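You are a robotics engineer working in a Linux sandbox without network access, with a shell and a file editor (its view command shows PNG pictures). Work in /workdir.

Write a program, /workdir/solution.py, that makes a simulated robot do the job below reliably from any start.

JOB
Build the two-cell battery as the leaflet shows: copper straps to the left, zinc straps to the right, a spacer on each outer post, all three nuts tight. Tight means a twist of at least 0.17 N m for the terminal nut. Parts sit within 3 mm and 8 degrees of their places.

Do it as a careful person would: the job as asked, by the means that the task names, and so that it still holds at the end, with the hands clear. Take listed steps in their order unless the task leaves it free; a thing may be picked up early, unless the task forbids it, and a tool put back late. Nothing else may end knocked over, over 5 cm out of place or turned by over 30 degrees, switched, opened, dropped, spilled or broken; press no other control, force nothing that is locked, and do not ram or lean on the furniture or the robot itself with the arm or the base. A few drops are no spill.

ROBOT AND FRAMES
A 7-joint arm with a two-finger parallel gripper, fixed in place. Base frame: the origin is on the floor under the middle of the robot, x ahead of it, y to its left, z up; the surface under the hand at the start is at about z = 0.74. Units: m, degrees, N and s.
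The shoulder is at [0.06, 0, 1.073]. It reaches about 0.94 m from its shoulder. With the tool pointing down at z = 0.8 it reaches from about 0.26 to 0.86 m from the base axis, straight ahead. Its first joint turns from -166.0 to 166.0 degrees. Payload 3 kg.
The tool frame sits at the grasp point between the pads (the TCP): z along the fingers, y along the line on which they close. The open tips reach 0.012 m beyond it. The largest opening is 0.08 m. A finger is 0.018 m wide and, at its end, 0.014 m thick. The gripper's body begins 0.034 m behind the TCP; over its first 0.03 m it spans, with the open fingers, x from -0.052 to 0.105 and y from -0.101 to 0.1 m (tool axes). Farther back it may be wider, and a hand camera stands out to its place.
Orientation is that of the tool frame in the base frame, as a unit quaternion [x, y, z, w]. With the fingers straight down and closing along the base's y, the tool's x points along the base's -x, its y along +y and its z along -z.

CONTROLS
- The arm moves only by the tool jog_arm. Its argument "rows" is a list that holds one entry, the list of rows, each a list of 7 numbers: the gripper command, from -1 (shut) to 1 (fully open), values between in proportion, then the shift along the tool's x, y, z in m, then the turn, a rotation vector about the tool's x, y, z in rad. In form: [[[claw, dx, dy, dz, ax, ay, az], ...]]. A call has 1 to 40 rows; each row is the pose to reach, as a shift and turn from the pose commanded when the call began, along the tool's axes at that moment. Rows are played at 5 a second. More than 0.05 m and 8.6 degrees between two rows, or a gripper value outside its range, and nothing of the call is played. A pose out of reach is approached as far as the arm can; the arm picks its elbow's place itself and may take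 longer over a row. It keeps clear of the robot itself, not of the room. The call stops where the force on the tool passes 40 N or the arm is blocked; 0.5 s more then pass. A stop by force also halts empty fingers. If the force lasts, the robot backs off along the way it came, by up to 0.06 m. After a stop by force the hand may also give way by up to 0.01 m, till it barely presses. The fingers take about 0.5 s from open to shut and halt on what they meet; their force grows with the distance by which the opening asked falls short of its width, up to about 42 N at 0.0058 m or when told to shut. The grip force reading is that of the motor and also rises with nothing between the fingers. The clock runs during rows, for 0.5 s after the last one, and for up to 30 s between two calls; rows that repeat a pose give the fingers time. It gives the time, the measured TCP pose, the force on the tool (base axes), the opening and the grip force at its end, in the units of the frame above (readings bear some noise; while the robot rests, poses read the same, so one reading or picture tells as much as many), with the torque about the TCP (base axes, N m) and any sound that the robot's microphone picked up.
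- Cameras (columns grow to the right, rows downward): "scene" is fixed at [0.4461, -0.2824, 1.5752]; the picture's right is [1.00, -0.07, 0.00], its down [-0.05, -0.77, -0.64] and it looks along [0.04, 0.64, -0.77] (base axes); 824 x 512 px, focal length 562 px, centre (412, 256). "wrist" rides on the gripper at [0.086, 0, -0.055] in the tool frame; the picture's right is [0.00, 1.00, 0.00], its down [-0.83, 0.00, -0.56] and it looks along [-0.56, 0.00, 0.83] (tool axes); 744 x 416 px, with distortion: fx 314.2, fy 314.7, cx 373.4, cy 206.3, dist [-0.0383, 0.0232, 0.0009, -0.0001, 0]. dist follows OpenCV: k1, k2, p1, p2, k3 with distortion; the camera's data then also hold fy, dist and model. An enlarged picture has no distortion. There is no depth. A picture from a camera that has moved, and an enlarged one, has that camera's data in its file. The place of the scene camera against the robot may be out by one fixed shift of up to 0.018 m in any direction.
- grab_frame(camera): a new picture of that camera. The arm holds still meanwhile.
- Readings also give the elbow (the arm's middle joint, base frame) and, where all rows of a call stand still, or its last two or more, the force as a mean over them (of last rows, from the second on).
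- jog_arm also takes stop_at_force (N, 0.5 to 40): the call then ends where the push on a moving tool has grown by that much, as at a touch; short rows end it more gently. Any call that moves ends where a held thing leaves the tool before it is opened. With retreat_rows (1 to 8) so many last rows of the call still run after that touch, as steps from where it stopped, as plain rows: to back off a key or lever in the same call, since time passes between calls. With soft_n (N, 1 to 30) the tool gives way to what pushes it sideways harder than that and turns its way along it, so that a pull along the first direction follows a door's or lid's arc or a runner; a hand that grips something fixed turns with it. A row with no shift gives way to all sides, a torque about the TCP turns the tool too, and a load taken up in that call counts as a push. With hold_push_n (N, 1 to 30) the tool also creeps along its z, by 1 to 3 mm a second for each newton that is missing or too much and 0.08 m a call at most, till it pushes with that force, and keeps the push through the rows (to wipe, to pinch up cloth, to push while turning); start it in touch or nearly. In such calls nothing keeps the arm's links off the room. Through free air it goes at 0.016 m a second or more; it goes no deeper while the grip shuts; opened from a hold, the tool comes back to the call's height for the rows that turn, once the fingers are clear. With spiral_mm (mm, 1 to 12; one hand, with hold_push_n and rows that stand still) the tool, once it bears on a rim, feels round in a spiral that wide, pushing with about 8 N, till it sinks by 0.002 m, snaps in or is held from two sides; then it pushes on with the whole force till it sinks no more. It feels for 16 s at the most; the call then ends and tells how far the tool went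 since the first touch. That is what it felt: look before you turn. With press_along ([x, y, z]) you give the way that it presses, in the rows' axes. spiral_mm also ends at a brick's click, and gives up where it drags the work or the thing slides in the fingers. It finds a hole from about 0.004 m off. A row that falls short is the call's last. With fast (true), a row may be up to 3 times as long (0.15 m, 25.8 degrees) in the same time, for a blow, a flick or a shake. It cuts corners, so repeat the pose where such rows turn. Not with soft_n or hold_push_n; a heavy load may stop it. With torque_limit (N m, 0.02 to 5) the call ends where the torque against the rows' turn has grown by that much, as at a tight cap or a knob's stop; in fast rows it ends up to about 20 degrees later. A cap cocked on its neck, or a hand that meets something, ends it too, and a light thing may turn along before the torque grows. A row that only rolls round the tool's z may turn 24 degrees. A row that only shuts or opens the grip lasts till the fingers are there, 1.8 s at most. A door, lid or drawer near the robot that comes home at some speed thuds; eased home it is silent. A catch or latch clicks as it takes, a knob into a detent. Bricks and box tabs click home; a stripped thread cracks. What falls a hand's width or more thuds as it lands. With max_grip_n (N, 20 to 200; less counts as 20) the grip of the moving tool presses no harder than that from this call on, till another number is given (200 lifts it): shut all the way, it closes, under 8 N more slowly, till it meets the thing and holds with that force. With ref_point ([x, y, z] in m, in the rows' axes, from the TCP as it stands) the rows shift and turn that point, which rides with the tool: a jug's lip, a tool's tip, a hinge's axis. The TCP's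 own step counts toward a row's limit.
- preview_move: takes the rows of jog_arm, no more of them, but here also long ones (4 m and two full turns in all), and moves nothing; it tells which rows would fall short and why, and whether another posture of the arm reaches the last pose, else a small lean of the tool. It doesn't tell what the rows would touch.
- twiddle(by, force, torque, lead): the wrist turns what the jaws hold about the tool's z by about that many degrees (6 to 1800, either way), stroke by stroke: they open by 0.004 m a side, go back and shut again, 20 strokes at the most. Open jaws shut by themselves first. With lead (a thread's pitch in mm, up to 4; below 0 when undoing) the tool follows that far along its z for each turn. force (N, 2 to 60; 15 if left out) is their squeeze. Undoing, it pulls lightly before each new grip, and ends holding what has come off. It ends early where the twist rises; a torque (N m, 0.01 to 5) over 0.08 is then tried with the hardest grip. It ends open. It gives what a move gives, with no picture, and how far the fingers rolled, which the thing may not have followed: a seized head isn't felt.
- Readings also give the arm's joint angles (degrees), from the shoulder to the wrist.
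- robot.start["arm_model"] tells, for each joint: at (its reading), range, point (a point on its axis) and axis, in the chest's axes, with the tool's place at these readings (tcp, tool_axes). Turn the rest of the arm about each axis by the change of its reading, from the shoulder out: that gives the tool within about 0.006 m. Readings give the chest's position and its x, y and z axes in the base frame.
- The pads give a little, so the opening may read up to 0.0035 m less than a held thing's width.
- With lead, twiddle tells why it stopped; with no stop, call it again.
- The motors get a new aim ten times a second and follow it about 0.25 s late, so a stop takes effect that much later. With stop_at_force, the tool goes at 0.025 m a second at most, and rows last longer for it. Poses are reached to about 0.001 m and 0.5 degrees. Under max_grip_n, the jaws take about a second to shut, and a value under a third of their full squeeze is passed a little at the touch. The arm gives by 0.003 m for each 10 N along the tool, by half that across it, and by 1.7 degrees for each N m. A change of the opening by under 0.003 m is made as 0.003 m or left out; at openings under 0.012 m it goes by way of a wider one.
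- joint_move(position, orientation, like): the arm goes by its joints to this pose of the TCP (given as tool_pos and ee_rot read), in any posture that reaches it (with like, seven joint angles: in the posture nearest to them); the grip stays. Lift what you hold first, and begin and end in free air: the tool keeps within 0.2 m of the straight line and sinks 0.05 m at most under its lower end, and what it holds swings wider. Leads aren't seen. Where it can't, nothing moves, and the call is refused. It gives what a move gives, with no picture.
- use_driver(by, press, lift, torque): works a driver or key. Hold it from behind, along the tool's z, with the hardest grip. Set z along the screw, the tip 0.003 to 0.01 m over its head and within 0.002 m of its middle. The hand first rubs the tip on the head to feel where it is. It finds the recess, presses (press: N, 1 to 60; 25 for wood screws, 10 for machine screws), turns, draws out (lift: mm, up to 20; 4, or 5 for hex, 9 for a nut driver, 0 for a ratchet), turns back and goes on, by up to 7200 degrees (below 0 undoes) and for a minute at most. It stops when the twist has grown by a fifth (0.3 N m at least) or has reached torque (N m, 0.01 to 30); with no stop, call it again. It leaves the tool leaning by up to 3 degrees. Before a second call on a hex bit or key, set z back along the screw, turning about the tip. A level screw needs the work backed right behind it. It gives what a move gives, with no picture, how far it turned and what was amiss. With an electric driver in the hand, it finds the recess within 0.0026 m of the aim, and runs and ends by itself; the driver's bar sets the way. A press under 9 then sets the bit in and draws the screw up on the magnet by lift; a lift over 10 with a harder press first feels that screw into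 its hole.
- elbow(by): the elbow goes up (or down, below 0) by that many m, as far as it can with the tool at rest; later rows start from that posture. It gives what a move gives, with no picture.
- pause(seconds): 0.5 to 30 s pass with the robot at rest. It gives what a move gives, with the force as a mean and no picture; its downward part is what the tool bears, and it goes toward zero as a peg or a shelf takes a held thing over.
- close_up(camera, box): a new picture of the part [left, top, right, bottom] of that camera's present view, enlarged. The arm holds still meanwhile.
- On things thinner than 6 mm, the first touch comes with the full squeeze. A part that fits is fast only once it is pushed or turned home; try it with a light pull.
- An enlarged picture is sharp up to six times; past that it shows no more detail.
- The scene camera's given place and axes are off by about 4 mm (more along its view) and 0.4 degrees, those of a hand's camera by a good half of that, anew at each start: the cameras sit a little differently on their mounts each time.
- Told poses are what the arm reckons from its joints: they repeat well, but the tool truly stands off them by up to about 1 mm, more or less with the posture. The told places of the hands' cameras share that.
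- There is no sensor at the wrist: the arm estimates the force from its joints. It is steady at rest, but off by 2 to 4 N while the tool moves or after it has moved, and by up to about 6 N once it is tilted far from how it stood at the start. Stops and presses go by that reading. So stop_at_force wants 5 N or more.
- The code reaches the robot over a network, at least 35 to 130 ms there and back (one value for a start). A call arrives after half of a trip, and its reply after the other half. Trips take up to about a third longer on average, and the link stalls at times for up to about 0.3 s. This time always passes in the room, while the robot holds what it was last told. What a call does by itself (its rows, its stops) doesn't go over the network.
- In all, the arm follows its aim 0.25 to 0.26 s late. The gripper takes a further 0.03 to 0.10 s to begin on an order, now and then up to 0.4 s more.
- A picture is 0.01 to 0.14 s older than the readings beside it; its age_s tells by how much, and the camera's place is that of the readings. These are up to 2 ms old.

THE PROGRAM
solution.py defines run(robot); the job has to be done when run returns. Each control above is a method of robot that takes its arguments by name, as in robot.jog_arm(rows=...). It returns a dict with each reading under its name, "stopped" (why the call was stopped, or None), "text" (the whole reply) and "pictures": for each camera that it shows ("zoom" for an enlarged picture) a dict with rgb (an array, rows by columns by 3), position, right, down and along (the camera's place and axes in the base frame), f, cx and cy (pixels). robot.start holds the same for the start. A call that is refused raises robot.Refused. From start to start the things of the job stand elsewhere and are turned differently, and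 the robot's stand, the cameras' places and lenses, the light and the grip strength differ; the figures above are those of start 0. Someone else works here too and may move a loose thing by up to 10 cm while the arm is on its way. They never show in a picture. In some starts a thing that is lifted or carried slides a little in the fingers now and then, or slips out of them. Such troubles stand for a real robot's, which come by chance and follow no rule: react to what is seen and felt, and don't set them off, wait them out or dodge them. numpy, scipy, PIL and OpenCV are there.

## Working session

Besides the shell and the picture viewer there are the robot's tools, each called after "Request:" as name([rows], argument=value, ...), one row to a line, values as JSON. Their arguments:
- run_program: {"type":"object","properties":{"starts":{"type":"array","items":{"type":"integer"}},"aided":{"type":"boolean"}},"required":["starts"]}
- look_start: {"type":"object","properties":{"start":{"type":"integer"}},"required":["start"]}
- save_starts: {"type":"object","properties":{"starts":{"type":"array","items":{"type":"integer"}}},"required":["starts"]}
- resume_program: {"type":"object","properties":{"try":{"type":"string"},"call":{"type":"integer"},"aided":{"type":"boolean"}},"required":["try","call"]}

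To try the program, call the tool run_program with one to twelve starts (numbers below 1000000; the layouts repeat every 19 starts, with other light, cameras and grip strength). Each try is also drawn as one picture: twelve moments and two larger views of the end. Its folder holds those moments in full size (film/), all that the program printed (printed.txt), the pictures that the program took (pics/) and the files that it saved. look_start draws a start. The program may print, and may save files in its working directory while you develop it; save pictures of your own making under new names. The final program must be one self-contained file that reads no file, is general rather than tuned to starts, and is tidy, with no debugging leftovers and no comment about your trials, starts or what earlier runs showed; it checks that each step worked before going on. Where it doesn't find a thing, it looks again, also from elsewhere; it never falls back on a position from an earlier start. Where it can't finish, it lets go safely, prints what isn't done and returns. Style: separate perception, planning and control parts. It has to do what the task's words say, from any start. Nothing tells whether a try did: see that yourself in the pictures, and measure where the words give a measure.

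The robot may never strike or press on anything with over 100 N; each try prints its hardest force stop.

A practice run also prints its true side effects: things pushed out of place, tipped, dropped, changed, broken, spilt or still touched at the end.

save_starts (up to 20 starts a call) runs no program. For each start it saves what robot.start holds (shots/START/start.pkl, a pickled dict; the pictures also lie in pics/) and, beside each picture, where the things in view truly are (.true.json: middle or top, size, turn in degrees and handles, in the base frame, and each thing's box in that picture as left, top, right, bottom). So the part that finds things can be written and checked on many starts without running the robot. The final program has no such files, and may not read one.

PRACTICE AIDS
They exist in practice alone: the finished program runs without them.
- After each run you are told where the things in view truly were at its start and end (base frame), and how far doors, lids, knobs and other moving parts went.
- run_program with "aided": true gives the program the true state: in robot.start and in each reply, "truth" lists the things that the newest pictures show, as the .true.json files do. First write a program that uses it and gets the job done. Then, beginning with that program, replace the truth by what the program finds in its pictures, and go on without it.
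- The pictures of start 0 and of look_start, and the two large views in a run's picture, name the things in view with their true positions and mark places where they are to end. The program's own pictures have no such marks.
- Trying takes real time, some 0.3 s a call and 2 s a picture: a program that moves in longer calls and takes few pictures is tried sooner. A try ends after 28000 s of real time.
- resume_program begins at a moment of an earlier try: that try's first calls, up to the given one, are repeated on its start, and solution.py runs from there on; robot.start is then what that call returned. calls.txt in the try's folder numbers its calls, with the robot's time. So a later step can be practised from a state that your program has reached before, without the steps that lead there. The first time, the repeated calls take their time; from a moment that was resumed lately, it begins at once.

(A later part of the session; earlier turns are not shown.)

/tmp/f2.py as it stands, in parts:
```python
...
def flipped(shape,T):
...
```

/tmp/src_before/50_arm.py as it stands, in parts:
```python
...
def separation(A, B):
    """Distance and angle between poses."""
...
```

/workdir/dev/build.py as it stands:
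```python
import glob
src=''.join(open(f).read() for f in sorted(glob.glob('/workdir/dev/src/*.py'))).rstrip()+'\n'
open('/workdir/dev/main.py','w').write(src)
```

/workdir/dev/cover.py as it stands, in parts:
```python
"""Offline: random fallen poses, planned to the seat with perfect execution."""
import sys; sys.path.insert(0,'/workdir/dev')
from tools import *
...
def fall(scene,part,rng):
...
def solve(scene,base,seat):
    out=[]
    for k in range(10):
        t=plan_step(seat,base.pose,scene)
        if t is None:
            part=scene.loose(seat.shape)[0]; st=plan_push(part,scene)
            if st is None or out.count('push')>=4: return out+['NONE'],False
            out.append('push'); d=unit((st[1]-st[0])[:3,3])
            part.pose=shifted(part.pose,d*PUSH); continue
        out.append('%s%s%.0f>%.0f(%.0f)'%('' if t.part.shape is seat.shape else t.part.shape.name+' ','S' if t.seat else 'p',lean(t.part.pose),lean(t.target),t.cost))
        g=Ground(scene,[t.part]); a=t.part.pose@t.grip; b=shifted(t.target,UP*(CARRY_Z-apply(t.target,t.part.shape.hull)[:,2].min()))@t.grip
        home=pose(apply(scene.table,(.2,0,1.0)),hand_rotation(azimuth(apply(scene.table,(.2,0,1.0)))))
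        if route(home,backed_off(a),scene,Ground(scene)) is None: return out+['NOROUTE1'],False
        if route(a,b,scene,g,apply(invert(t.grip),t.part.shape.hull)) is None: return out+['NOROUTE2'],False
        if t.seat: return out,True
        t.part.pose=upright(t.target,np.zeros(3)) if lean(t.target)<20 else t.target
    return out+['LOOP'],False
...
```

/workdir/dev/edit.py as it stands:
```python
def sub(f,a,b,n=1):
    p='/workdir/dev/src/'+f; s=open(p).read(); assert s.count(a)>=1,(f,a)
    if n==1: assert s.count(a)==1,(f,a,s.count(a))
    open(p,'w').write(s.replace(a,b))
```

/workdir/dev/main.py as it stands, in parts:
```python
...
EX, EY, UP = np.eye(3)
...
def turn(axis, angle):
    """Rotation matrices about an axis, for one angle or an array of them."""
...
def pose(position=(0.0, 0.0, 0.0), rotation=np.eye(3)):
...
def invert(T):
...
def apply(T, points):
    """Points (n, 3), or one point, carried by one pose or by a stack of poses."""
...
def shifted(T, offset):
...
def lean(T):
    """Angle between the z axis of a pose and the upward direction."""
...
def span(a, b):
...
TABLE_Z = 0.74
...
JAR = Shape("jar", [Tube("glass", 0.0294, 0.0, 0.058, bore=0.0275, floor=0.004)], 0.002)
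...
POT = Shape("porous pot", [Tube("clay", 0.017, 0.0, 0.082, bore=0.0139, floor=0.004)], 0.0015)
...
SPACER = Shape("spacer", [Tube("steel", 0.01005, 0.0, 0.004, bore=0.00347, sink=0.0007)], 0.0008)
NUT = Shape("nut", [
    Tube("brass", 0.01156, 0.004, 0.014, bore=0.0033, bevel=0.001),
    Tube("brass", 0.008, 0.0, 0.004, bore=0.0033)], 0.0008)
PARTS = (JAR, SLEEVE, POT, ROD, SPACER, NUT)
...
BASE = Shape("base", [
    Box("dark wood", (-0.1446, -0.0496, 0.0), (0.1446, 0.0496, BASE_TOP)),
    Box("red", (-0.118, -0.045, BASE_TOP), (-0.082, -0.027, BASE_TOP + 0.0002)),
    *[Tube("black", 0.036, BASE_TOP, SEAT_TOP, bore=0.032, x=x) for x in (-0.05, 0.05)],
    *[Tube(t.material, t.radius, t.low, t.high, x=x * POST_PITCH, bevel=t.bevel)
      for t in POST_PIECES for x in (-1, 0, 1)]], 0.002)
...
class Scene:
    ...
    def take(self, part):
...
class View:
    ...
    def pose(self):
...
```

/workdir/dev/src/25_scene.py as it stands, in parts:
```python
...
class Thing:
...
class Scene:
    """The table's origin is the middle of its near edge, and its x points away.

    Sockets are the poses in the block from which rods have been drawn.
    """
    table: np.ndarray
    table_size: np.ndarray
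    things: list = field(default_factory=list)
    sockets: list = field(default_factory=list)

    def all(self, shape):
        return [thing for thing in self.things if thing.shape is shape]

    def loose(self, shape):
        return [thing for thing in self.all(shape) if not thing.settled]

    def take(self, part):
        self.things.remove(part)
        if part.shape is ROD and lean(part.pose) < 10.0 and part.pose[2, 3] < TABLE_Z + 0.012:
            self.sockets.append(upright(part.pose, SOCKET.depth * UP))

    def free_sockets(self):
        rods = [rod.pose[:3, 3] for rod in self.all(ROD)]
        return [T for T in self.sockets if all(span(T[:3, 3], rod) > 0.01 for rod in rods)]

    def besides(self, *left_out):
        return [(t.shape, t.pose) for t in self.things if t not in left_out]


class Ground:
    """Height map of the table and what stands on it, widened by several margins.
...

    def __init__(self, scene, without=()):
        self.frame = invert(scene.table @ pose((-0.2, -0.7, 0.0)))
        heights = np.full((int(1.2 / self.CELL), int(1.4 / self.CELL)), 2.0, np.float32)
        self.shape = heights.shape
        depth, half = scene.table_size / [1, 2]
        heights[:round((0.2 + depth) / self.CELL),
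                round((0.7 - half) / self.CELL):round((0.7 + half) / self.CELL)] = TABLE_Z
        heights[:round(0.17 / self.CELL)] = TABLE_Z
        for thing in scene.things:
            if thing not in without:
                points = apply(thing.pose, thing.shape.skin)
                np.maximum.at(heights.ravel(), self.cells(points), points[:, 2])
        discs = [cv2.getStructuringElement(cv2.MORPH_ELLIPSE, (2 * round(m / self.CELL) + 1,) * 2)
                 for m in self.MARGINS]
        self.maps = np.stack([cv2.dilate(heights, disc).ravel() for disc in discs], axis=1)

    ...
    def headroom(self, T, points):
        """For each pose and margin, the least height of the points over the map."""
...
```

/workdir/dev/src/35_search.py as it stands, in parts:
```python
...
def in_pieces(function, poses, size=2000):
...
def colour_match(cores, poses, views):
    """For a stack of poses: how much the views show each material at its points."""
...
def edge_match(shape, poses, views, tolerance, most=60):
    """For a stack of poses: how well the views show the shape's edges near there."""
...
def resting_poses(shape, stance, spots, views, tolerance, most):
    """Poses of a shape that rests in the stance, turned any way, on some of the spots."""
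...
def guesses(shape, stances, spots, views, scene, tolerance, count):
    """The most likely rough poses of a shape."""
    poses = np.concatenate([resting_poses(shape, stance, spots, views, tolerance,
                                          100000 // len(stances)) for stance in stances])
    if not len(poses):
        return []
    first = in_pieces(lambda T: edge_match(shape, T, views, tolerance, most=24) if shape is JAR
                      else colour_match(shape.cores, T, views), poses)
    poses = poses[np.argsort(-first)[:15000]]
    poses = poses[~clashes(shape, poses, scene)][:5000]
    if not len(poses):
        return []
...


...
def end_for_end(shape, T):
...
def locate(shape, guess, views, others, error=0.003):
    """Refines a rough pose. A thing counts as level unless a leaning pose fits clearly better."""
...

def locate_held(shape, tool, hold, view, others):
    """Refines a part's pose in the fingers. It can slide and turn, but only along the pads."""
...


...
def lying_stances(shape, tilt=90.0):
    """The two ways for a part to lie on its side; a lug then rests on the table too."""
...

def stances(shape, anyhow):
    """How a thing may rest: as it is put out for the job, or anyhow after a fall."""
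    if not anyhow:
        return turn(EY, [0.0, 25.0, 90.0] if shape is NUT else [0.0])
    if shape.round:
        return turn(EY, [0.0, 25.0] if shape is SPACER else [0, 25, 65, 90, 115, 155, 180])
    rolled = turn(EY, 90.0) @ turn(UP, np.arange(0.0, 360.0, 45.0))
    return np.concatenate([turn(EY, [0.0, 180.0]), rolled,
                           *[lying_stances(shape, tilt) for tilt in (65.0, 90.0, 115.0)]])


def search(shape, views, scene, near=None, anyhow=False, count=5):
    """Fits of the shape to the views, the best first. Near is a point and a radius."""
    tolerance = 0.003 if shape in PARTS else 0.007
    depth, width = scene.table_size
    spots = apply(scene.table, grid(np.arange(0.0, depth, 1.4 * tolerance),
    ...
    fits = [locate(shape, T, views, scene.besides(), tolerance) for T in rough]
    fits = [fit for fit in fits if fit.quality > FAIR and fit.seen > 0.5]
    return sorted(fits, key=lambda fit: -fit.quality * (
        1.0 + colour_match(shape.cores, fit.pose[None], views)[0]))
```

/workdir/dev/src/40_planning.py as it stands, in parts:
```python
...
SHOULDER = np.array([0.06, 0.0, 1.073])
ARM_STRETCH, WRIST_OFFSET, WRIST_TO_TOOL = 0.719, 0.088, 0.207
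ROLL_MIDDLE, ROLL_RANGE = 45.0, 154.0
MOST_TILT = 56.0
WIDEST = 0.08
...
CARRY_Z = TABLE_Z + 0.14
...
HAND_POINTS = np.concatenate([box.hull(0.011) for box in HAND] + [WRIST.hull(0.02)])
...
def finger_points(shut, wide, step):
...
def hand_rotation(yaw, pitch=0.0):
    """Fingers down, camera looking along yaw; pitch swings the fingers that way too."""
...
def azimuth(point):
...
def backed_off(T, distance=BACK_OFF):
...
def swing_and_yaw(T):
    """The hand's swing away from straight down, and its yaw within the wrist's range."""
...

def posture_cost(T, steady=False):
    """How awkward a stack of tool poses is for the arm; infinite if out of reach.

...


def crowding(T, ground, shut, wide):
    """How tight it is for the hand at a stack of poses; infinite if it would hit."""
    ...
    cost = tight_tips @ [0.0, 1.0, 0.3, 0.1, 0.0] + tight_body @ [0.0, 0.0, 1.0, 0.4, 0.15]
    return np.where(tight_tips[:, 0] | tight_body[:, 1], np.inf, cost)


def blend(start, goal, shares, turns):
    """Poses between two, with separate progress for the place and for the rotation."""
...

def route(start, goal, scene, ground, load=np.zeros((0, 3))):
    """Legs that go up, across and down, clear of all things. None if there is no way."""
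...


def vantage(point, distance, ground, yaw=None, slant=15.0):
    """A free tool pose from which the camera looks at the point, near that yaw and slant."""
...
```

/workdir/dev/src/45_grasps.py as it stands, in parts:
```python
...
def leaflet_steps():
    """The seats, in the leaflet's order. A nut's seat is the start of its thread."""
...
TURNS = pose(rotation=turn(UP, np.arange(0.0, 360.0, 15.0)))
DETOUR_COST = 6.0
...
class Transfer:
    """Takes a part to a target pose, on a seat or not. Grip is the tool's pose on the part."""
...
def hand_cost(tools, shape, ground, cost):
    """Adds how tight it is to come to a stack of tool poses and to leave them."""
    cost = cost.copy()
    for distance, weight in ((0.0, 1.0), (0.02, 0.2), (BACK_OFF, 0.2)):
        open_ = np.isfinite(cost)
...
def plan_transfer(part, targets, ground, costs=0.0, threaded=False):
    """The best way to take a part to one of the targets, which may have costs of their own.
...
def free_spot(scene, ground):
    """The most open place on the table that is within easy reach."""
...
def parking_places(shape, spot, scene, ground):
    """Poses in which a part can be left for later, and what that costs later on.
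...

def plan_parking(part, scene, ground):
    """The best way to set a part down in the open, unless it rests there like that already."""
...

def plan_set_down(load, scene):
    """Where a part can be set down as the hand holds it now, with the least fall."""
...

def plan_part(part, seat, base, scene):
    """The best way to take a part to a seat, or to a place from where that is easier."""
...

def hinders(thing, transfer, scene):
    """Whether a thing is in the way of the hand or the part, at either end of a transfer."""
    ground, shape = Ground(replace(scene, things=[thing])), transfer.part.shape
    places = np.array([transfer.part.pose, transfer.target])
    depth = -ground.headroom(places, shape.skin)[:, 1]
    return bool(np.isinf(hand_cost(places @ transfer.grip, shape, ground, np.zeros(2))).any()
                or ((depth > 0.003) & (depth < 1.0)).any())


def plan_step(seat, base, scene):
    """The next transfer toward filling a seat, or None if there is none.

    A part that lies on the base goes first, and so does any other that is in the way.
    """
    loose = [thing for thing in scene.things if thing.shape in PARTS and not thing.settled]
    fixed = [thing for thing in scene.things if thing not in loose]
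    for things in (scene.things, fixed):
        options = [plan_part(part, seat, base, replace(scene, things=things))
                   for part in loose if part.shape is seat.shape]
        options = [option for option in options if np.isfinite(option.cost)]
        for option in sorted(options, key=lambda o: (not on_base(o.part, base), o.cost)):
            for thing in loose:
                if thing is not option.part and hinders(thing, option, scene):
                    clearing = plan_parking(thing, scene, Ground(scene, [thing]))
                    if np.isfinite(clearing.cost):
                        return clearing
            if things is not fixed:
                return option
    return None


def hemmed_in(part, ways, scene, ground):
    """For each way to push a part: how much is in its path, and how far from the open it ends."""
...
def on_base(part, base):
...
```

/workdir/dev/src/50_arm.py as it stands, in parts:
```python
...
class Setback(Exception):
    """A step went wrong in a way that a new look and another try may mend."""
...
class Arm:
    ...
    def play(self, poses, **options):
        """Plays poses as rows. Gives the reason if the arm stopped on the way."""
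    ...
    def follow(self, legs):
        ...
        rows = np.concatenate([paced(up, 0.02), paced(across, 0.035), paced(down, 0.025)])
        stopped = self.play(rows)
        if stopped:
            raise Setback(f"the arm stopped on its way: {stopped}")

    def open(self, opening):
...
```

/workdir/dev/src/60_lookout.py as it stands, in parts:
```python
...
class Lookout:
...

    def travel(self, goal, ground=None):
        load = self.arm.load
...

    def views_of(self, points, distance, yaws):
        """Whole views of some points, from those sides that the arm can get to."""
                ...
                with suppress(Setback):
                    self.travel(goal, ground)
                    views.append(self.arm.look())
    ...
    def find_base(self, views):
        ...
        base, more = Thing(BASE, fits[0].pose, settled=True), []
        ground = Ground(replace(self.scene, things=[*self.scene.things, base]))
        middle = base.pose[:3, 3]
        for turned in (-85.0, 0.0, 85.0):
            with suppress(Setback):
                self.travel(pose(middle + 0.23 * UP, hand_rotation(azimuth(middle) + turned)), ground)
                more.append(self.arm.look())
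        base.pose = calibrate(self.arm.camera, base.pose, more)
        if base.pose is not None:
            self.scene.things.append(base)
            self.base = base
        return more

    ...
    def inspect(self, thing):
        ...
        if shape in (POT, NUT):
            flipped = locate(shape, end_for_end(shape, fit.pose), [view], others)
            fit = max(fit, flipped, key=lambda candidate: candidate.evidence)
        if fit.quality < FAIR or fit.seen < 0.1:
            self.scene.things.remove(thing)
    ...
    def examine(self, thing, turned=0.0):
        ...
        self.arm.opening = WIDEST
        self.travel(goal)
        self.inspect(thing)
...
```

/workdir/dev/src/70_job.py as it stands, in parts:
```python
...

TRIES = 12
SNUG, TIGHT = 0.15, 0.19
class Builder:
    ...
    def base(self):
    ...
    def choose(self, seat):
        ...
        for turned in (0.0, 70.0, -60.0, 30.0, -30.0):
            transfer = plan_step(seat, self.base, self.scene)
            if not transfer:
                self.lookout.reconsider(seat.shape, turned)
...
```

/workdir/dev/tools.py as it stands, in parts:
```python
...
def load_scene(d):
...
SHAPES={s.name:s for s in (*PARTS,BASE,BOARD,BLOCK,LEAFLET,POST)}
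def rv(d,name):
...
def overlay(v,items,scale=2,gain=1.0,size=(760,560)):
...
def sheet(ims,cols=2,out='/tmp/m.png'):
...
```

View /workdir/runs/020_start65/film.png

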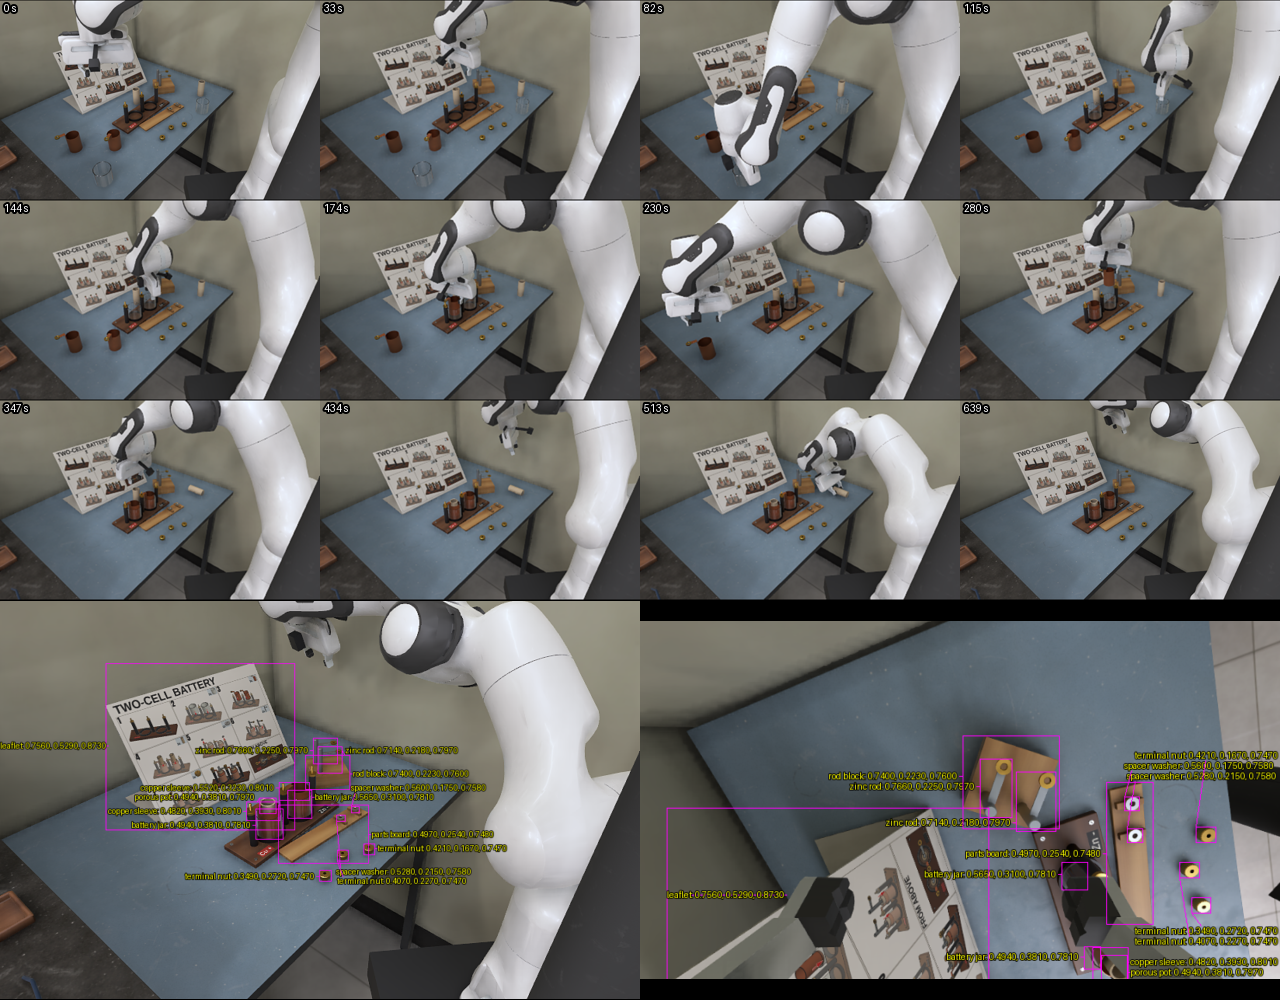

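```bash
cd /workdir/dev; cat > /tmp/e5.py <<'E'
import sys; sys.path.insert(0,'/workdir/dev')
from edit import sub
def between(f,a,b,new):
    p='/workdir/dev/src/'+f; s=open(p).read(); i=s.index(a); j=s.index(b,i); open(p,'w').write(s[:i]+new+s[j:])
# ---- scene
sub('25_scene.py','''    Sockets are the poses in the block from which rods have been drawn.
''','''    Sockets are the poses in the block from which rods have been drawn. Barred are tool poses
    that the arm has failed to get to.
''')
sub('25_scene.py','''    sockets: list = field(default_factory=list)
''','''    sockets: list = field(default_factory=list)
    barred: list = field(default_factory=list)
''')
sub('25_scene.py','''    def besides(self''','''    def overhang(self, points):
        """How far points lie beyond the table's sides or its far edge."""
        local = apply(invert(self.table), points)
        return np.maximum(local[..., 0] - self.table_size[0],
                          np.abs(local[..., 1]) - self.table_size[1] / 2)

    def besides(self''')
sub('25_scene.py','''    def __init__(self, scene, without=()):
        self.frame = invert(scene.table @ pose((-0.2, -0.7, 0.0)))
        heights = np.full((int(1.2 / self.CELL), int(1.4 / self.CELL)), 2.0, np.float32)
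''','''    def __init__(self, scene, without=(), walls=2.0):
        self.barred = scene.barred
        self.frame = invert(scene.table @ pose((-0.2, -0.7, 0.0)))
        heights = np.full((int(1.2 / self.CELL), int(1.4 / self.CELL)), walls, np.float32)
''')
# ---- planning
between('40_planning.py','def posture_cost(','def crowding(','''def posture(T):
    """For a stack of tool poses: the arm's spare reach, the wrist's roll and the hand's tilt.

    A wrist that is bent far back needs some bend in the elbow too, which costs reach.
    """
    z, place = T[:, :3, 2], T[:, :3, 3]
    flange = place - WRIST_TO_TOOL * z - SHOULDER
    axial = (flange * z).sum(axis=1)
    radial = np.linalg.norm(flange - axial[:, None] * z, axis=1) - WRIST_OFFSET
    bend = np.maximum(np.arctan2(radial, axial) - np.radians(WRIST_BEND), 0.0)
    spare = ARM_STRETCH - np.hypot(axial, radial) - bend ** 2 / 2.3
    roll = np.abs(swing_and_yaw(T)[1] - azimuth(place) - ROLL_MIDDLE)
    return spare, roll, 180.0 - lean(T)


def strain(T):
    """How far tool poses are past the limits for planning. Up to 1, the arm still gets there."""
    spare, roll, tilt = posture(T)
    wrist = span(apply(T, -WRIST_TO_TOOL * UP), SHOULDER)
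    return np.max([(0.002 - spare) / 0.003, (roll - ROLL_RANGE) / 8.0, (tilt - MOST_TILT) / 10.0,
                   (0.25 - span(T[:, :3, 3], SHOULDER)) / 0.03,
                   np.minimum((0.33 - wrist) / 0.05, (tilt - 35.0) / 10.0)], axis=0)


def posture_cost(T, steady=False):
    """How awkward a stack of tool poses is for the arm; infinite if out of reach.

    Where the hand has to be steady, its tilt counts double.
    """
    spare, roll, tilt = posture(T)
    cost = ((1 + steady) * (tilt / 35.0) ** 2 + 2.0 * np.maximum(1.0 - spare / 0.02, 0.0) ** 2
            + 0.2 * (roll / ROLL_RANGE) ** 2 + np.maximum(roll - 135.0, 0.0) / 15.0)
    return np.where(strain(T) > 0.0, np.inf, cost)


''')
sub('40_planning.py','ROLL_MIDDLE, ROLL_RANGE = 45.0, 154.0','ROLL_MIDDLE, ROLL_RANGE, WRIST_BEND = 45.0, 152.0, 130.0')
sub('40_planning.py','''    return np.where(tight_tips[:, 0] | tight_body[:, 1], np.inf, cost)
''','''    for barred in ground.barred:
        cost[(span(T[:, :3, 3], barred[:3, 3]) < 0.02) & (separation(T, barred)[1] < 20.0)] = np.inf
    return np.where(tight_tips[:, 0] | tight_body[:, 1], np.inf, cost)
''')
between('40_planning.py','def route(','def vantage(','''def route(start, goal, scene, load=np.zeros((0, 3))):
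    """Legs that go up, across and down, clear of all things. None if there is no way."""
    ground = Ground(scene, walls=TABLE_Z)
    points = np.concatenate([HAND_POINTS, finger_points(0.0, WIDEST, 0.01), load])
    s = np.linspace(0.0, 1.0, 61)
    detour = apply(scene.table, (0.15, 0.0, 0.0)) - (start[:3, 3] + goal[:3, 3]) / 2
    ways = []
    turning = (0.0, 1.0), (0.0, 0.5), (0.5, 1.0), (0.3, 0.7)
    for bow, (begin, end) in itertools.product((0.0, 0.5, 1.0), turning):
        path = blend(start, goal, s, np.clip((s - begin) / (end - begin), 0.0, 1.0))
        path = shifted(path, bow * np.outer(np.sin(np.pi * s), detour * [1, 1, 0]))
        swept = apply(path, points)
        over_parts = CARRY_Z - swept[..., 2].min(axis=1)
        over_ground = 0.012 - ground.headroom(path, points)[:, 2]
        need = path[:, 2, 3] + np.maximum(over_parts, over_ground)
        need = np.minimum(np.maximum.accumulate(need), np.maximum.accumulate(need[::-1])[::-1])
        path[:, 2, 3] = np.maximum(need, path[:, 2, 3])
        beyond = scene.overhang(swept).max(axis=1)
        beyond = beyond.max() - max(beyond[0], beyond[-1], -0.004)
        strained = max(strain(path).max() - max(strain(start[None])[0], 0.0), 0.0)
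        if beyond < 0.005 and strained < 1.0:
            ways.append((path[:, 2, 3].max() + 0.05 * (bow + strained), len(ways), path))
            if over_ground.max() < over_parts.max() + 0.02 and not strained:
                break
    if not ways:
        return None
    path = min(ways)[2]
    return [np.array([start, path[0]]), path, np.array([path[-1], goal])]


''')
# ---- grasps
sub('45_grasps.py','''    cost = cost.copy()
    for distance''','''    above = backed_off(tools).reshape(-1, 4, 4)
    above[:, 2, 3] = np.maximum(above[:, 2, 3], CARRY_Z + 0.03)
    cost = np.where(strain(above).reshape(cost.shape) > 0.5, np.inf, cost)
    for distance''')
between('45_grasps.py','def plan_parking(','def plan_set_down(','''def plan_parking(part, scene, ignored=()):
    """The best way to set a part down in the open, unless it rests there like that already."""
    ground = Ground(scene, [part])
    spot = free_spot(scene, ground)
    places, costs = parking_places(part.shape, spot, scene, ground)
    if span(apply(part.pose, part.shape.middle), spot) < 0.03:
        alike = places[:, :3, 2] @ part.pose[:3, 2] > 0.8
        costs[alike | (lean(places) > lean(part.pose) + 10.0)] = np.inf
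    usable = np.isfinite(costs)
    if not usable.any():
        return Transfer(part)
    return plan_transfer(part, places[usable], Ground(scene, [part, *ignored]), costs[usable])


''')
between('45_grasps.py','def plan_part(','def hinders(','''def plan_part(part, seat, base, scene, ignored):
    """The best way to take a part to a seat, or to a place from where that is easier."""
    target, threaded = shifted(base @ seat.pose, seat.early * UP), part.shape.lug is not None
    direct = plan_transfer(part, target[None] if threaded else target @ TURNS,
                           Ground(scene, [part, *ignored]), threaded=threaded)
    direct.seat = seat
    if direct.cost < DETOUR_COST + 2.0:
        return direct
    return min(direct, plan_parking(part, scene, ignored), key=lambda transfer: transfer.cost)


''')
between('45_grasps.py','def hinders(','def hemmed_in(','''def hinders(thing, transfer, scene):
    """Whether a thing is in the way of the hand or the part, at either end of a transfer."""
    ground, shape = Ground(replace(scene, things=[thing]), walls=TABLE_Z), transfer.part.shape
    places = np.array([transfer.part.pose, transfer.target])
    return bool(np.isinf(hand_cost(places @ transfer.grip, shape, ground, np.zeros(2))).any()
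                or (ground.headroom(places, shape.skin)[:, 1] < -0.003).any())


def plan_step(seat, base, scene, clearing=False):
    """The next transfer toward filling a seat, or None if there is none.

    A part that lies on the base goes first, and so does another that is in the way. With
    clearing, parts that only hinder the hand are put aside too, if that is easily done.
    """
    loose = [thing for shape in PARTS for thing in scene.loose(shape)]
    options = [plan_part(part, seat, base, scene, loose if clearing else [])
               for part in scene.loose(seat.shape)]
    options = [option for option in options if np.isfinite(option.cost)]
    for option in sorted(options, key=lambda o: (not on_base(o.part, base), o.cost)):
        for thing in loose:
            if thing is not option.part and hinders(thing, option, scene):
                aside = plan_parking(thing, scene)
                if aside.cost < (2 * DETOUR_COST if clearing else np.inf):
                    return aside
        if not clearing:
            return option
    return None


''')
sub('70_job.py','''                transfer = plan_step(seat, self.base, self.scene)
            if transfer:''','''                transfer = (plan_step(seat, self.base, self.scene)
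                            or plan_step(seat, self.base, self.scene, clearing=True))
            if transfer:''')
sub('70_job.py','TRIES = 12','TRIES = 16')
# ---- lookout
between('60_lookout.py','    def travel(','    def views_of(','''    def travel(self, goal):
        load = self.arm.load
        points = apply(load.pose, load.shape.hull) if load else np.zeros((0, 3))
        legs = route(self.arm.aim, goal, self.scene, points)
        stopped = self.arm.follow(legs) if legs else "there is no clear way"
        if stopped:
            self.scene.barred.append(goal)
            raise Setback(f"the arm did not get there: {stopped}")

''')
sub('60_lookout.py','self.travel(goal, ground)','self.travel(goal)')
sub('60_lookout.py','''        ground = Ground(replace(self.scene, things=[*self.scene.things, base]))
        middle = base.pose[:3, 3]
''','''        self.scene.things.append(base)
        middle = base.pose[:3, 3]
''')
sub('60_lookout.py','hand_rotation(azimuth(middle) + turned)), ground)','hand_rotation(azimuth(middle) + turned)))')
sub('60_lookout.py','''        if base.pose is not None:
            self.scene.things.append(base)
            self.base = base
''','''        if base.pose is None:
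            self.scene.things.remove(base)
        else:
            self.base = base
''')
sub('60_lookout.py','''            fit = max(fit, flipped, key=lambda candidate: candidate.evidence)
''','''            fit = flipped if flipped.evidence > 1.15 * fit.evidence + 5.0 else fit
''')
sub('50_arm.py','''        stopped = self.play(rows)
        if stopped:
            raise Setback(f"the arm stopped on its way: {stopped}")
''','''        return self.play(rows)
''')
# ---- search
between('35_search.py','    poses = np.concatenate([resting_poses','    poses = poses[~clashes','''    def first_look(T):
        if shape is JAR:
            return edge_match(shape, T, views, tolerance, most=24)
        return colour_match(shape.cores, T, views)

    poses, scores = np.zeros((0, 4, 4)), np.zeros(0)
    for stance in stances:
        more = resting_poses(shape, stance, spots, views, tolerance, 100000 // len(stances))
        if len(more):
            poses, scores = np.r_[poses, more], np.r_[scores, in_pieces(first_look, more)]
            best = np.argsort(-scores)[:15000]
            poses, scores = poses[best], scores[best]
''')
between('35_search.py','def stances(','def search(','''def stances(shape, anyhow):
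    """How a thing may rest: as it is put out for the job, or anyhow after a fall."""
    if not anyhow:
        return turn(EY, [0.0, 25.0, 90.0] if shape is NUT else [0.0])
    leaning = np.array([20.0, 40.0, 58.0, 75.0])
    if shape is SPACER:
        return turn(EY, np.r_[0.0, leaning])
    if shape.round:
        return turn(EY, np.r_[0.0, leaning, 90.0, 180.0 - leaning, 180.0])
    rolls = turn(UP, np.arange(0.0, 360.0, 45.0))
    return np.concatenate([turn(EY, [0.0, 180.0]), lying_stances(shape),
                           *[turn(EY, tilt) @ rolls for tilt in (30.0, 60.0, 90.0, 115.0, 150.0)]])


''')
E
python /tmp/e5.py; python build.py; python -c "import main"; sed -i 's/scene,Ground(scene)) is None/scene) is None/; s/if route(a,b,scene,g,apply/if route(a,b,replace(scene,things=[x for x in scene.things if x is not t.part]),apply/; s/t=plan_step(seat,base.pose,scene)$/t=plan_step(seat,base.pose,scene) or plan_step(seat,base.pose,scene,True)/' cover.py; grep -n "plan_step\|route" cover.py
cat > /tmp/s1.py <<'E'
import sys; sys.path.insert(0,'/workdir/dev')
from tools import *
def scene_at(d,f):
    sc=pickle.load(open(f'{d}/{f}','rb'))
    scene=Scene(sc['table'],sc['size'],[Thing(SHAPES[n],T,s) for (n,T),s in zip(sc['things'],sc['settled'])],list(sc.get('sockets',[])))
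    return scene
if __name__=='__main__':
    d='/workdir/runs/020_start61'
    f=sorted(glob.glob(d+'/scene_*.pkl'),key=lambda f:int(f.split('_')[-1][:-4])); f=[x for x in f if int(x.split('_')[-1][:-4])>=117][0]
    scene=scene_at(d,f.split('/')[-1]); scene.things=[t for t in scene.things if t.settled or t.shape is not POT]
    vs=[rv(d,'v028'),rv(d,'v029')]; t0=time.time()
    fits=search(POT,vs,scene,(np.array([.78,.42,.77]),.22),True,4); print(time.time()-t0)
    for x in fits: print(x.quality,x.seen,lean(x.pose),apply(x.pose,POT.middle))
    sheet([overlay(v,[(POT,fits[0].pose)]) for v in vs+[rv(d,'v030')]])
    part=Thing(POT,fits[0].pose); scene.things.append(part); base=scene.all(BASE)[0]
    from cover import solve
    print(solve(scene,base,leaflet_steps()[5]))
E
python /tmp/s1.py
```

```text
47:        t=plan_step(seat,base.pose,scene) or plan_step(seat,base.pose,scene,True)
56:        if route(home,backed_off(a),scene) is None: return out+['NOROUTE1'],False
57:        if route(a,b,replace(scene,things=[x for x in scene.things if x is not t.part]),apply(invert(t.grip),t.part.shape.hull)) is None: return out+['NOROUTE2'],False
3.111956834793091
0.8975123782835706 1.6344211344211343 134.2184107013258 [0.7483 0.3923 0.7801]
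0.8990542669287546 1.8753799392097266 45.8102730784181 [0.7483 0.3923 0.78  ]
(['p134>90(26)', 'p90>0(12)', 'S0>0(2)'], True)
```

View /tmp/m.png

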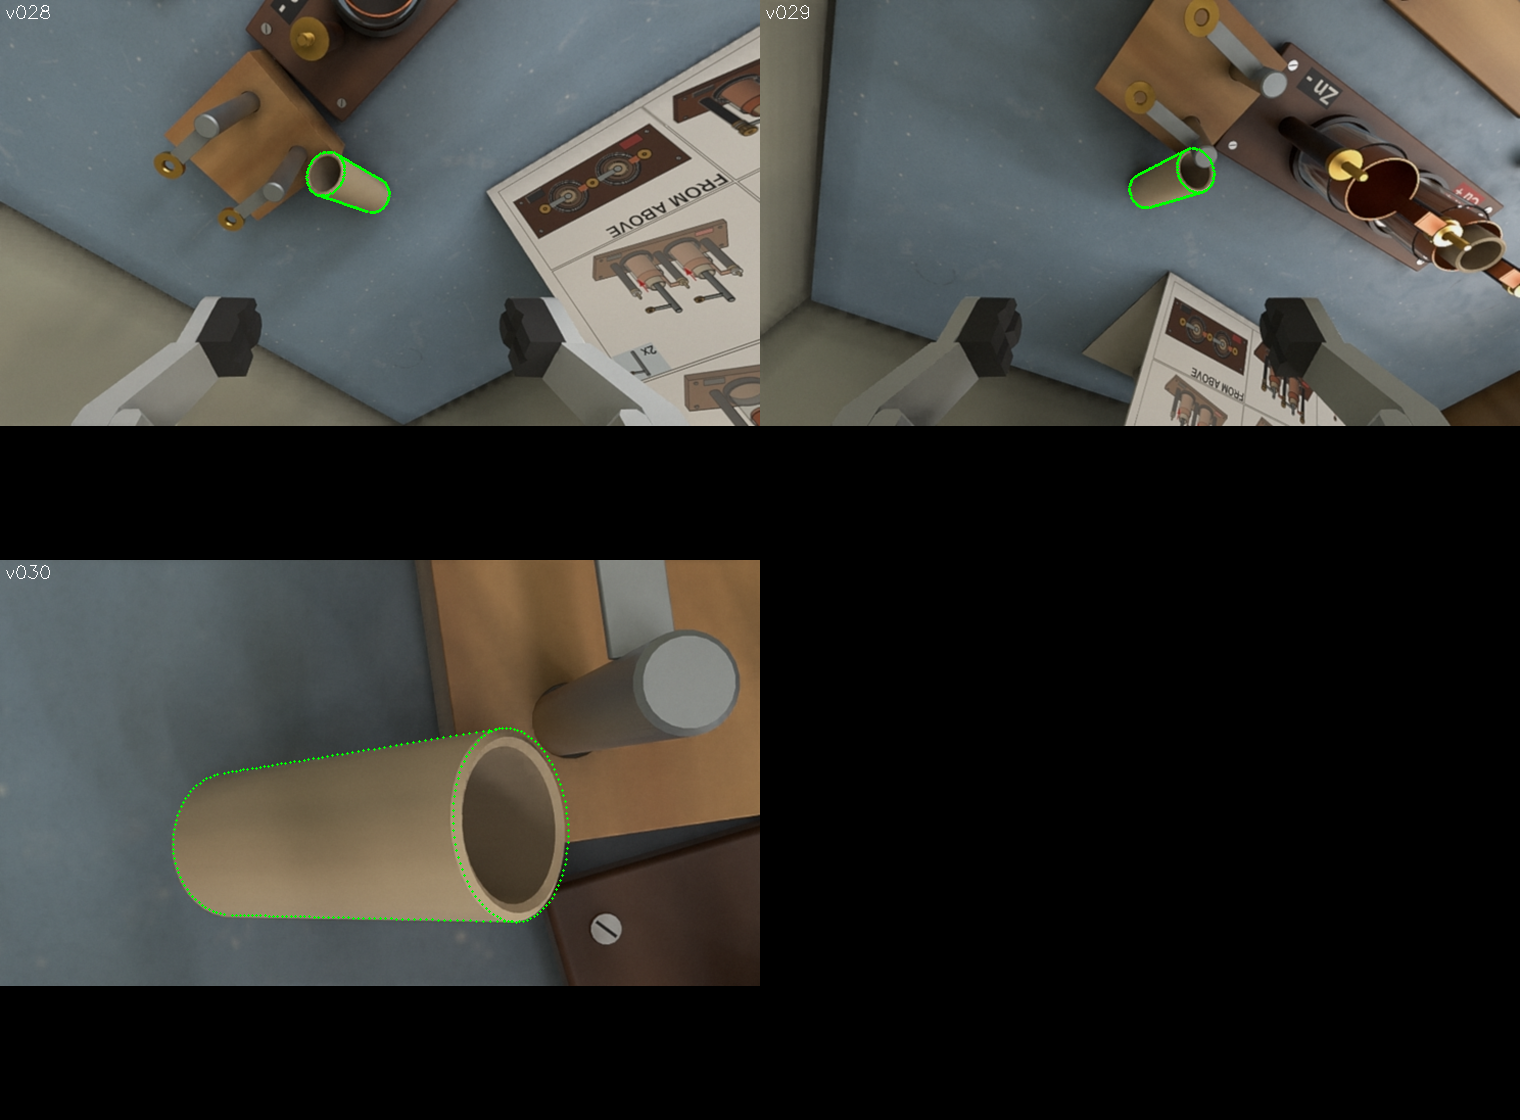

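```bash
cd /workdir/dev; cat > /tmp/e6.py <<'E'
import sys; sys.path.insert(0,'/workdir/dev')
from edit import sub
sub('35_search.py','''def locate_held(''','''def right_way_up(shape, fit, views, others, bias=1.0):
    """Turns a fit end for end, if the views speak for that more than bias times as much."""
    flipped = locate(shape, end_for_end(shape, fit.pose), views, others)
    return flipped if flipped.evidence > bias * max(fit.evidence, 20.0) else fit


def locate_held(''')
sub('35_search.py','''    fits = [fit for fit in fits if fit.quality > FAIR and fit.seen > 0.5]
''','''    fits = [right_way_up(shape, fit, views, scene.besides())
            if shape in (JAR, POT, NUT) and lean(fit.pose) > 30.0 else fit
            for fit in fits if fit.quality > FAIR and fit.seen > 0.5]
''')
sub('60_lookout.py','''            flipped = locate(shape, end_for_end(shape, fit.pose), [view], others)
            fit = flipped if flipped.evidence > 1.15 * fit.evidence + 5.0 else fit
''','''            fit = right_way_up(shape, fit, [view], others, bias=1.2)
''')
E
python /tmp/e6.py; python /tmp/s1.py; cd ..; sed -n '518,640p' runs/020_start68/log.txt | grep -E "^(==|!!|INJECT)|locate nut|search|locate_held|look" | cut -c1-200
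```

```text
2.1481082439422607
0.900458097054692 1.8753799392097266 45.827882545046386 [0.7484 0.3923 0.78  ]
0.8990542669287546 1.8753799392097266 45.8102730784181 [0.7483 0.3923 0.78  ]
(['p46>0(12)', 'S0>0(2)'], True)
== right nut direct cost 0.3 depth 0.0105 off 0.0000 tilt 0/0 roll 49/83 r 0.51 at [0.221 0.479 0.739]  [real 1073 cpu 139 s 433 MB]
#345 look v078 f=1403
  locate nut q0.65 s0.82 moved [0.7 -0.3 -1.6] rot [-0.  0. -0.] lean 0.0 TRUTH d=[0.5 1.6 -2.8] tilt 180
  locate nut q0.71 s0.87 moved [-0.1 0.2 -0.4] rot [ 0.  -0.3 -0. ] lean 179.7 TRUTH d=[0.4 1.8 0.7] tilt 180
== right nut STAGE nut 180>105 cost 30.8 depth 0.0288 off 0.0014 tilt 45/30 roll 20/33 r 0.51 at [0.221 0.479 0.755]  [real 1081 cpu 141 s 433 MB]
#347 look v079 f=1450
  locate nut q0.80 s1.00 moved [-0.2 -0.2 -1.0] rot [-0.5  0.3 -0. ] lean 179.5 TRUTH d=[0.2 1.6 -0.3] tilt 180
  locate nut q0.69 s0.93 moved [-0.0 -0.1 -0.4] rot [ 0.5 -0.   0. ] lean 0.0 TRUTH d=[0.2 1.5 -4.7] tilt 180
#352 look v080 f=1092
  locate_held nut q0.73 s0.86 moved [-0.4 0.6 -0.9] rot [ 1.2 -0.2 -0.1] lean 103.7 TRUTH d=[2.0 2.3 -0.5] tilt 104
#362 look v081 f=1451
  locate nut q0.69 s0.95 moved [-4.2 -0.3 -1.0] rot [15.   0.1 -0.5] lean 90.0 TRUTH d=[1.2 1.7 -0.5] tilt 90
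  locate nut q0.74 s0.84 moved [-0.1 -0.1 0.1] rot [ 0.6 -0.1  0. ] lean 90.5 TRUTH d=[1.5 1.9 -0.5] tilt 90
== right nut direct cost 6.6 depth 0.0152 off 0.0074 tilt 45/45 roll 32/39 r 0.55 at [0.587 0.11  0.751]  [real 1128 cpu 143 s 433 MB]
#364 look v082 f=1744
  locate nut q0.82 s0.93 moved [0.3 0.4 1.0] rot [0.2 0.  0. ] lean 89.8 TRUTH d=[1.5 2.2 0.4] tilt 90
  locate nut q0.39 s0.86 moved [-1.7 0.3 0.2] rot [-6.1  0.2  0.5] lean 84.1 TRUTH d=[0.1 2.7 0.7] tilt 90
!! right nut: the part slipped out of the fingers
#372 look v083 f=311
#374 look v084 f=311
  search nut anyhow q0.87 s1.7 [0.688 0.138 0.739] l0 TRUTH d=[-0.1 1.0 -1.5] tilt 180 | q0.87 s1.7 [0.688 0.138 0.739] l0 TRUTH d=[-0.1 1.0 -1.5] tilt 180 | q0.86 s1.7 [0.687 0.138 0.74 ] l0 TRUTH d=
== right nut direct cost 0.3 depth 0.0105 off 0.0000 tilt 0/0 roll -27/83 r 0.64 at [0.688 0.138 0.739]  [real 1157 cpu 146 s 433 MB]
#376 look v085 f=1408
  locate nut q0.58 s0.82 moved [-0.1 -0.1 -1.9] rot [-0. -0.  0.] lean 0.0 TRUTH d=[-0.2 1.0 -3.4] tilt 180
  locate nut q0.67 s0.87 moved [0.4 -0.1 -0.7] rot [-0.2  0.1 -0. ] lean 179.8 TRUTH d=[0.2 0.9 -0.0] tilt 180
== right nut STAGE nut 180>105 cost 30.8 depth 0.0288 off 0.0014 tilt 45/30 roll 72/33 r 0.64 at [0.688 0.138 0.754]  [real 1166 cpu 148 s 433 MB]
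#378 look v086 f=1451
  locate nut q0.75 s1.00 moved [0.2 -0.0 0.1] rot [-0.5 -0.5 -0. ] lean 179.3 TRUTH d=[0.4 0.9 0.0] tilt 180
  locate nut q0.72 s0.98 moved [0.0 -0.2 -0.4] rot [-2.3  0.   0. ] lean 2.9 TRUTH d=[0.4 0.7 -4.2] tilt 180
#383 look v087 f=1092
  locate_held nut q0.74 s0.86 moved [-0.1 0.3 -0.8] rot [ 1.4 -0.1 -0.2] lean 103.9 TRUTH d=[1.7 2.5 -0.2] tilt 105
#393 look v088 f=1445
  locate nut q0.69 s0.95 moved [-0.7 -3.2 -0.9] rot [14.8  3.8  1. ] lean 90.0 TRUTH d=[1.6 1.9 -0.5] tilt 90
  locate nut q0.75 s0.85 moved [-0.1 -0.0 0.0] rot [ 0.2  0.1 -0. ] lean 90.3 TRUTH d=[2.1 1.9 -0.5] tilt 90
== right nut STAGE nut 90>12 cost 17.6 depth 0.0087 off 0.0047 tilt 30/48 roll 31/48 r 0.54 at [0.603 0.119 0.752]  [real 1212 cpu 150 s 433 MB]
#395 look v089 f=1408
  locate nut q0.75 s0.85 moved [-0.3 -0.1 -0.2] rot [-0.  0. -0.] lean 90.2 TRUTH d=[1.8 1.8 -0.7] tilt 90
  locate nut q0.68 s0.96 moved [0.1 0.0 -0.0] rot [-0.2  0.1 -0. ] lean 90.0 TRUTH d=[1.3 1.8 -0.7] tilt 90
#400 look v090 f=1095
  locate_held nut q0.66 s0.72 moved [-0.1 0.2 -0.6] rot [-2.4  0.6 -0.3] lean 9.3 TRUTH d=[0.3 1.7 -4.2] tilt 169
#410 look v091 f=1389
  locate nut q0.70 s0.96 moved [-1.2 -3.0 -6.5] rot [-15.4   0.9   0.2] lean 3.5 TRUTH d=[0.4 1.2 -4.9] tilt 180
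  locate nut q0.75 s1.00 moved [0.1 0.3 0.6] rot [ 2.8 -0.2  0. ] lean 179.3 TRUTH d=[0.5 1.5 -0.4] tilt 180
== right nut STAGE nut 179>105 cost 30.9 depth 0.0288 off 0.0014 tilt 46/30 roll 59/33 r 0.55 at [0.597 0.114 0.754]  [real 1259 cpu 153 s 433 MB]
#412 look v092 f=1452
  locate nut q0.76 s1.00 moved [0.1 0.1 0.2] rot [ 0.1 -0.  -0. ] lean 179.4 TRUTH d=[0.7 1.6 -0.1] tilt 180
  locate nut q0.72 s0.98 moved [-0.1 -0.3 -0.5] rot [-2.5 -0.3 -0. ] lean 3.0 TRUTH d=[0.6 1.3 -4.5] tilt 180
#417 look v093 f=1092
  locate_held nut q0.74 s0.86 moved [-0.1 0.1 -0.6] rot [1.  0.1 0.2] lean 104.2 TRUTH d=[1.4 1.8 -0.5] tilt 105
#426 look v094 f=1446
  locate nut q0.70 s0.95 moved [-2.6 -0.0 -1.0] rot [14.9 -2.4  0. ] lean 90.0 TRUTH d=[1.8 2.0 -0.5] tilt 90
  locate nut q0.74 s0.85 moved [-0.1 -0.0 0.0] rot [ 0.3 -0.   0. ] lean 90.4 TRUTH d=[2.0 2.3 -0.5] tilt 90
== right nut direct cost 6.6 depth 0.0152 off 0.0074 tilt 45/45 roll 34/39 r 0.55 at [0.589 0.11  0.751]  [real 1302 cpu 154 s 433 MB]
#428 look v095 f=1746
```

```bash
cd /workdir/dev; sed -i 's/bias=1.2)/bias=1.25)/' src/60_lookout.py; python build.py; cat > /tmp/nom.py <<'E'
"""Offline: nominal plans and routes for all saved scenes."""
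import sys; sys.path.insert(0,'/workdir/dev')
from cover import *
seen=set()
for d in sorted(glob.glob('/workdir/runs/0[12]*_start*'),reverse=True):
    L=int(d.split('start')[-1])%19
    if L in seen or not glob.glob(d+'/scene.pkl') or L%2!=int(sys.argv[1]): continue
    seen.add(L); scene,_=load_scene(d); base=scene.all(BASE)[0]; base.settled=True; out=[]
    if len(scene.things)<17: seen.discard(L); continue
    tool=pose(apply(scene.table,(.2,0,1.0)),hand_rotation(azimuth(apply(scene.table,(.2,0,1.0)))))
    for seat in leaflet_steps():
        for _ in range(4):
            t=plan_step(seat,base.pose,scene) or plan_step(seat,base.pose,scene,True)
            if t is None: out.append(seat.name+':NONE'); break
            a=t.part.pose@t.grip; b=shifted(t.target,UP*(CARRY_Z-apply(t.target,t.part.shape.hull)[:,2].min()))@t.grip
            if route(tool,backed_off(a),scene) is None: out.append('NOROUTE1')
            scene.take(t.part)
            if route(a,b,scene,apply(invert(t.grip),t.part.shape.hull)) is None: out.append('NOROUTE2')
            scene.things.append(Thing(t.part.shape,shifted(t.target,-seat.early*UP*(t.seat is seat)),t.seat is seat)); tool=backed_off(t.target@t.grip)
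            out.append('%s%.1f'%('' if t.seat else '*'+t.part.shape.name[:3],t.cost))
            if t.seat: break
    print('L%d'%L,' '.join(out),flush=True)
E
(python /tmp/nom.py 0 > /tmp/na.txt 2>&1 & python /tmp/nom.py 1 > /tmp/nb.txt 2>&1; wait); cat /tmp/na.txt /tmp/nb.txt
```

```text
L10 2.1 2.2 1.4 2.2 1.7 1.9 1.9 2.7 0.3 0.3 0.2 0.2 1.2
L8 2.1 2.1 1.5 1.8 1.7 1.7 1.9 2.0 0.2 0.2 0.5 0.5 0.5
L6 1.9 2.1 1.4 3.4 1.7 1.8 1.9 1.9 0.2 0.2 0.5 0.6 0.7
L4 2.1 1.9 1.4 1.8 1.7 3.6 1.9 1.9 0.2 0.2 0.3 0.3 0.3
L2 1.8 2.1 1.4 1.4 1.7 1.7 1.9 1.9 0.2 0.3 0.3 0.3 0.3
L14 2.1 1.9 2.6 3.8 1.7 4.0 1.9 1.9 0.2 1.4 0.2 0.3 0.3
L18 1.8 1.8 1.4 1.4 1.7 *por13.2 1.7 1.9 1.9 0.3 0.3 0.2 0.3 2.6
L12 1.9 2.1 4.0 7.1 1.9 2.5 1.9 1.9 0.2 0.2 0.5 0.3 0.5
L0 2.1 1.9 1.6 2.6 1.7 1.7 1.9 1.9 0.2 0.3 0.3 0.5 1.4
L11 *cop6.4 2.1 1.8 1.4 1.7 1.7 1.7 1.9 1.9 0.3 0.3 0.3 0.3 1.4
L17 1.9 2.6 1.6 *cop10.0 1.4 1.7 1.7 1.9 1.9 0.9 2.3 0.5 0.7 5.7
L7 2.1 2.3 1.4 1.4 1.7 1.7 1.9 1.9 0.2 0.3 0.2 0.3 2.7
L3 1.8 1.8 1.4 1.5 1.7 1.7 1.9 2.1 0.2 0.2 0.5 0.5 1.5
L9 2.1 2.4 1.8 4.9 1.7 1.7 1.9 1.9 0.2 0.9 0.6 0.3 0.5
L5 1.9 1.9 1.4 1.6 1.7 1.7 1.9 1.9 3.3 7.4 2.8 0.6 1.3
L1 1.9 1.9 1.6 1.9 1.7 2.1 1.9 1.9 0.2 0.2 1.9 1.5 1.6
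```

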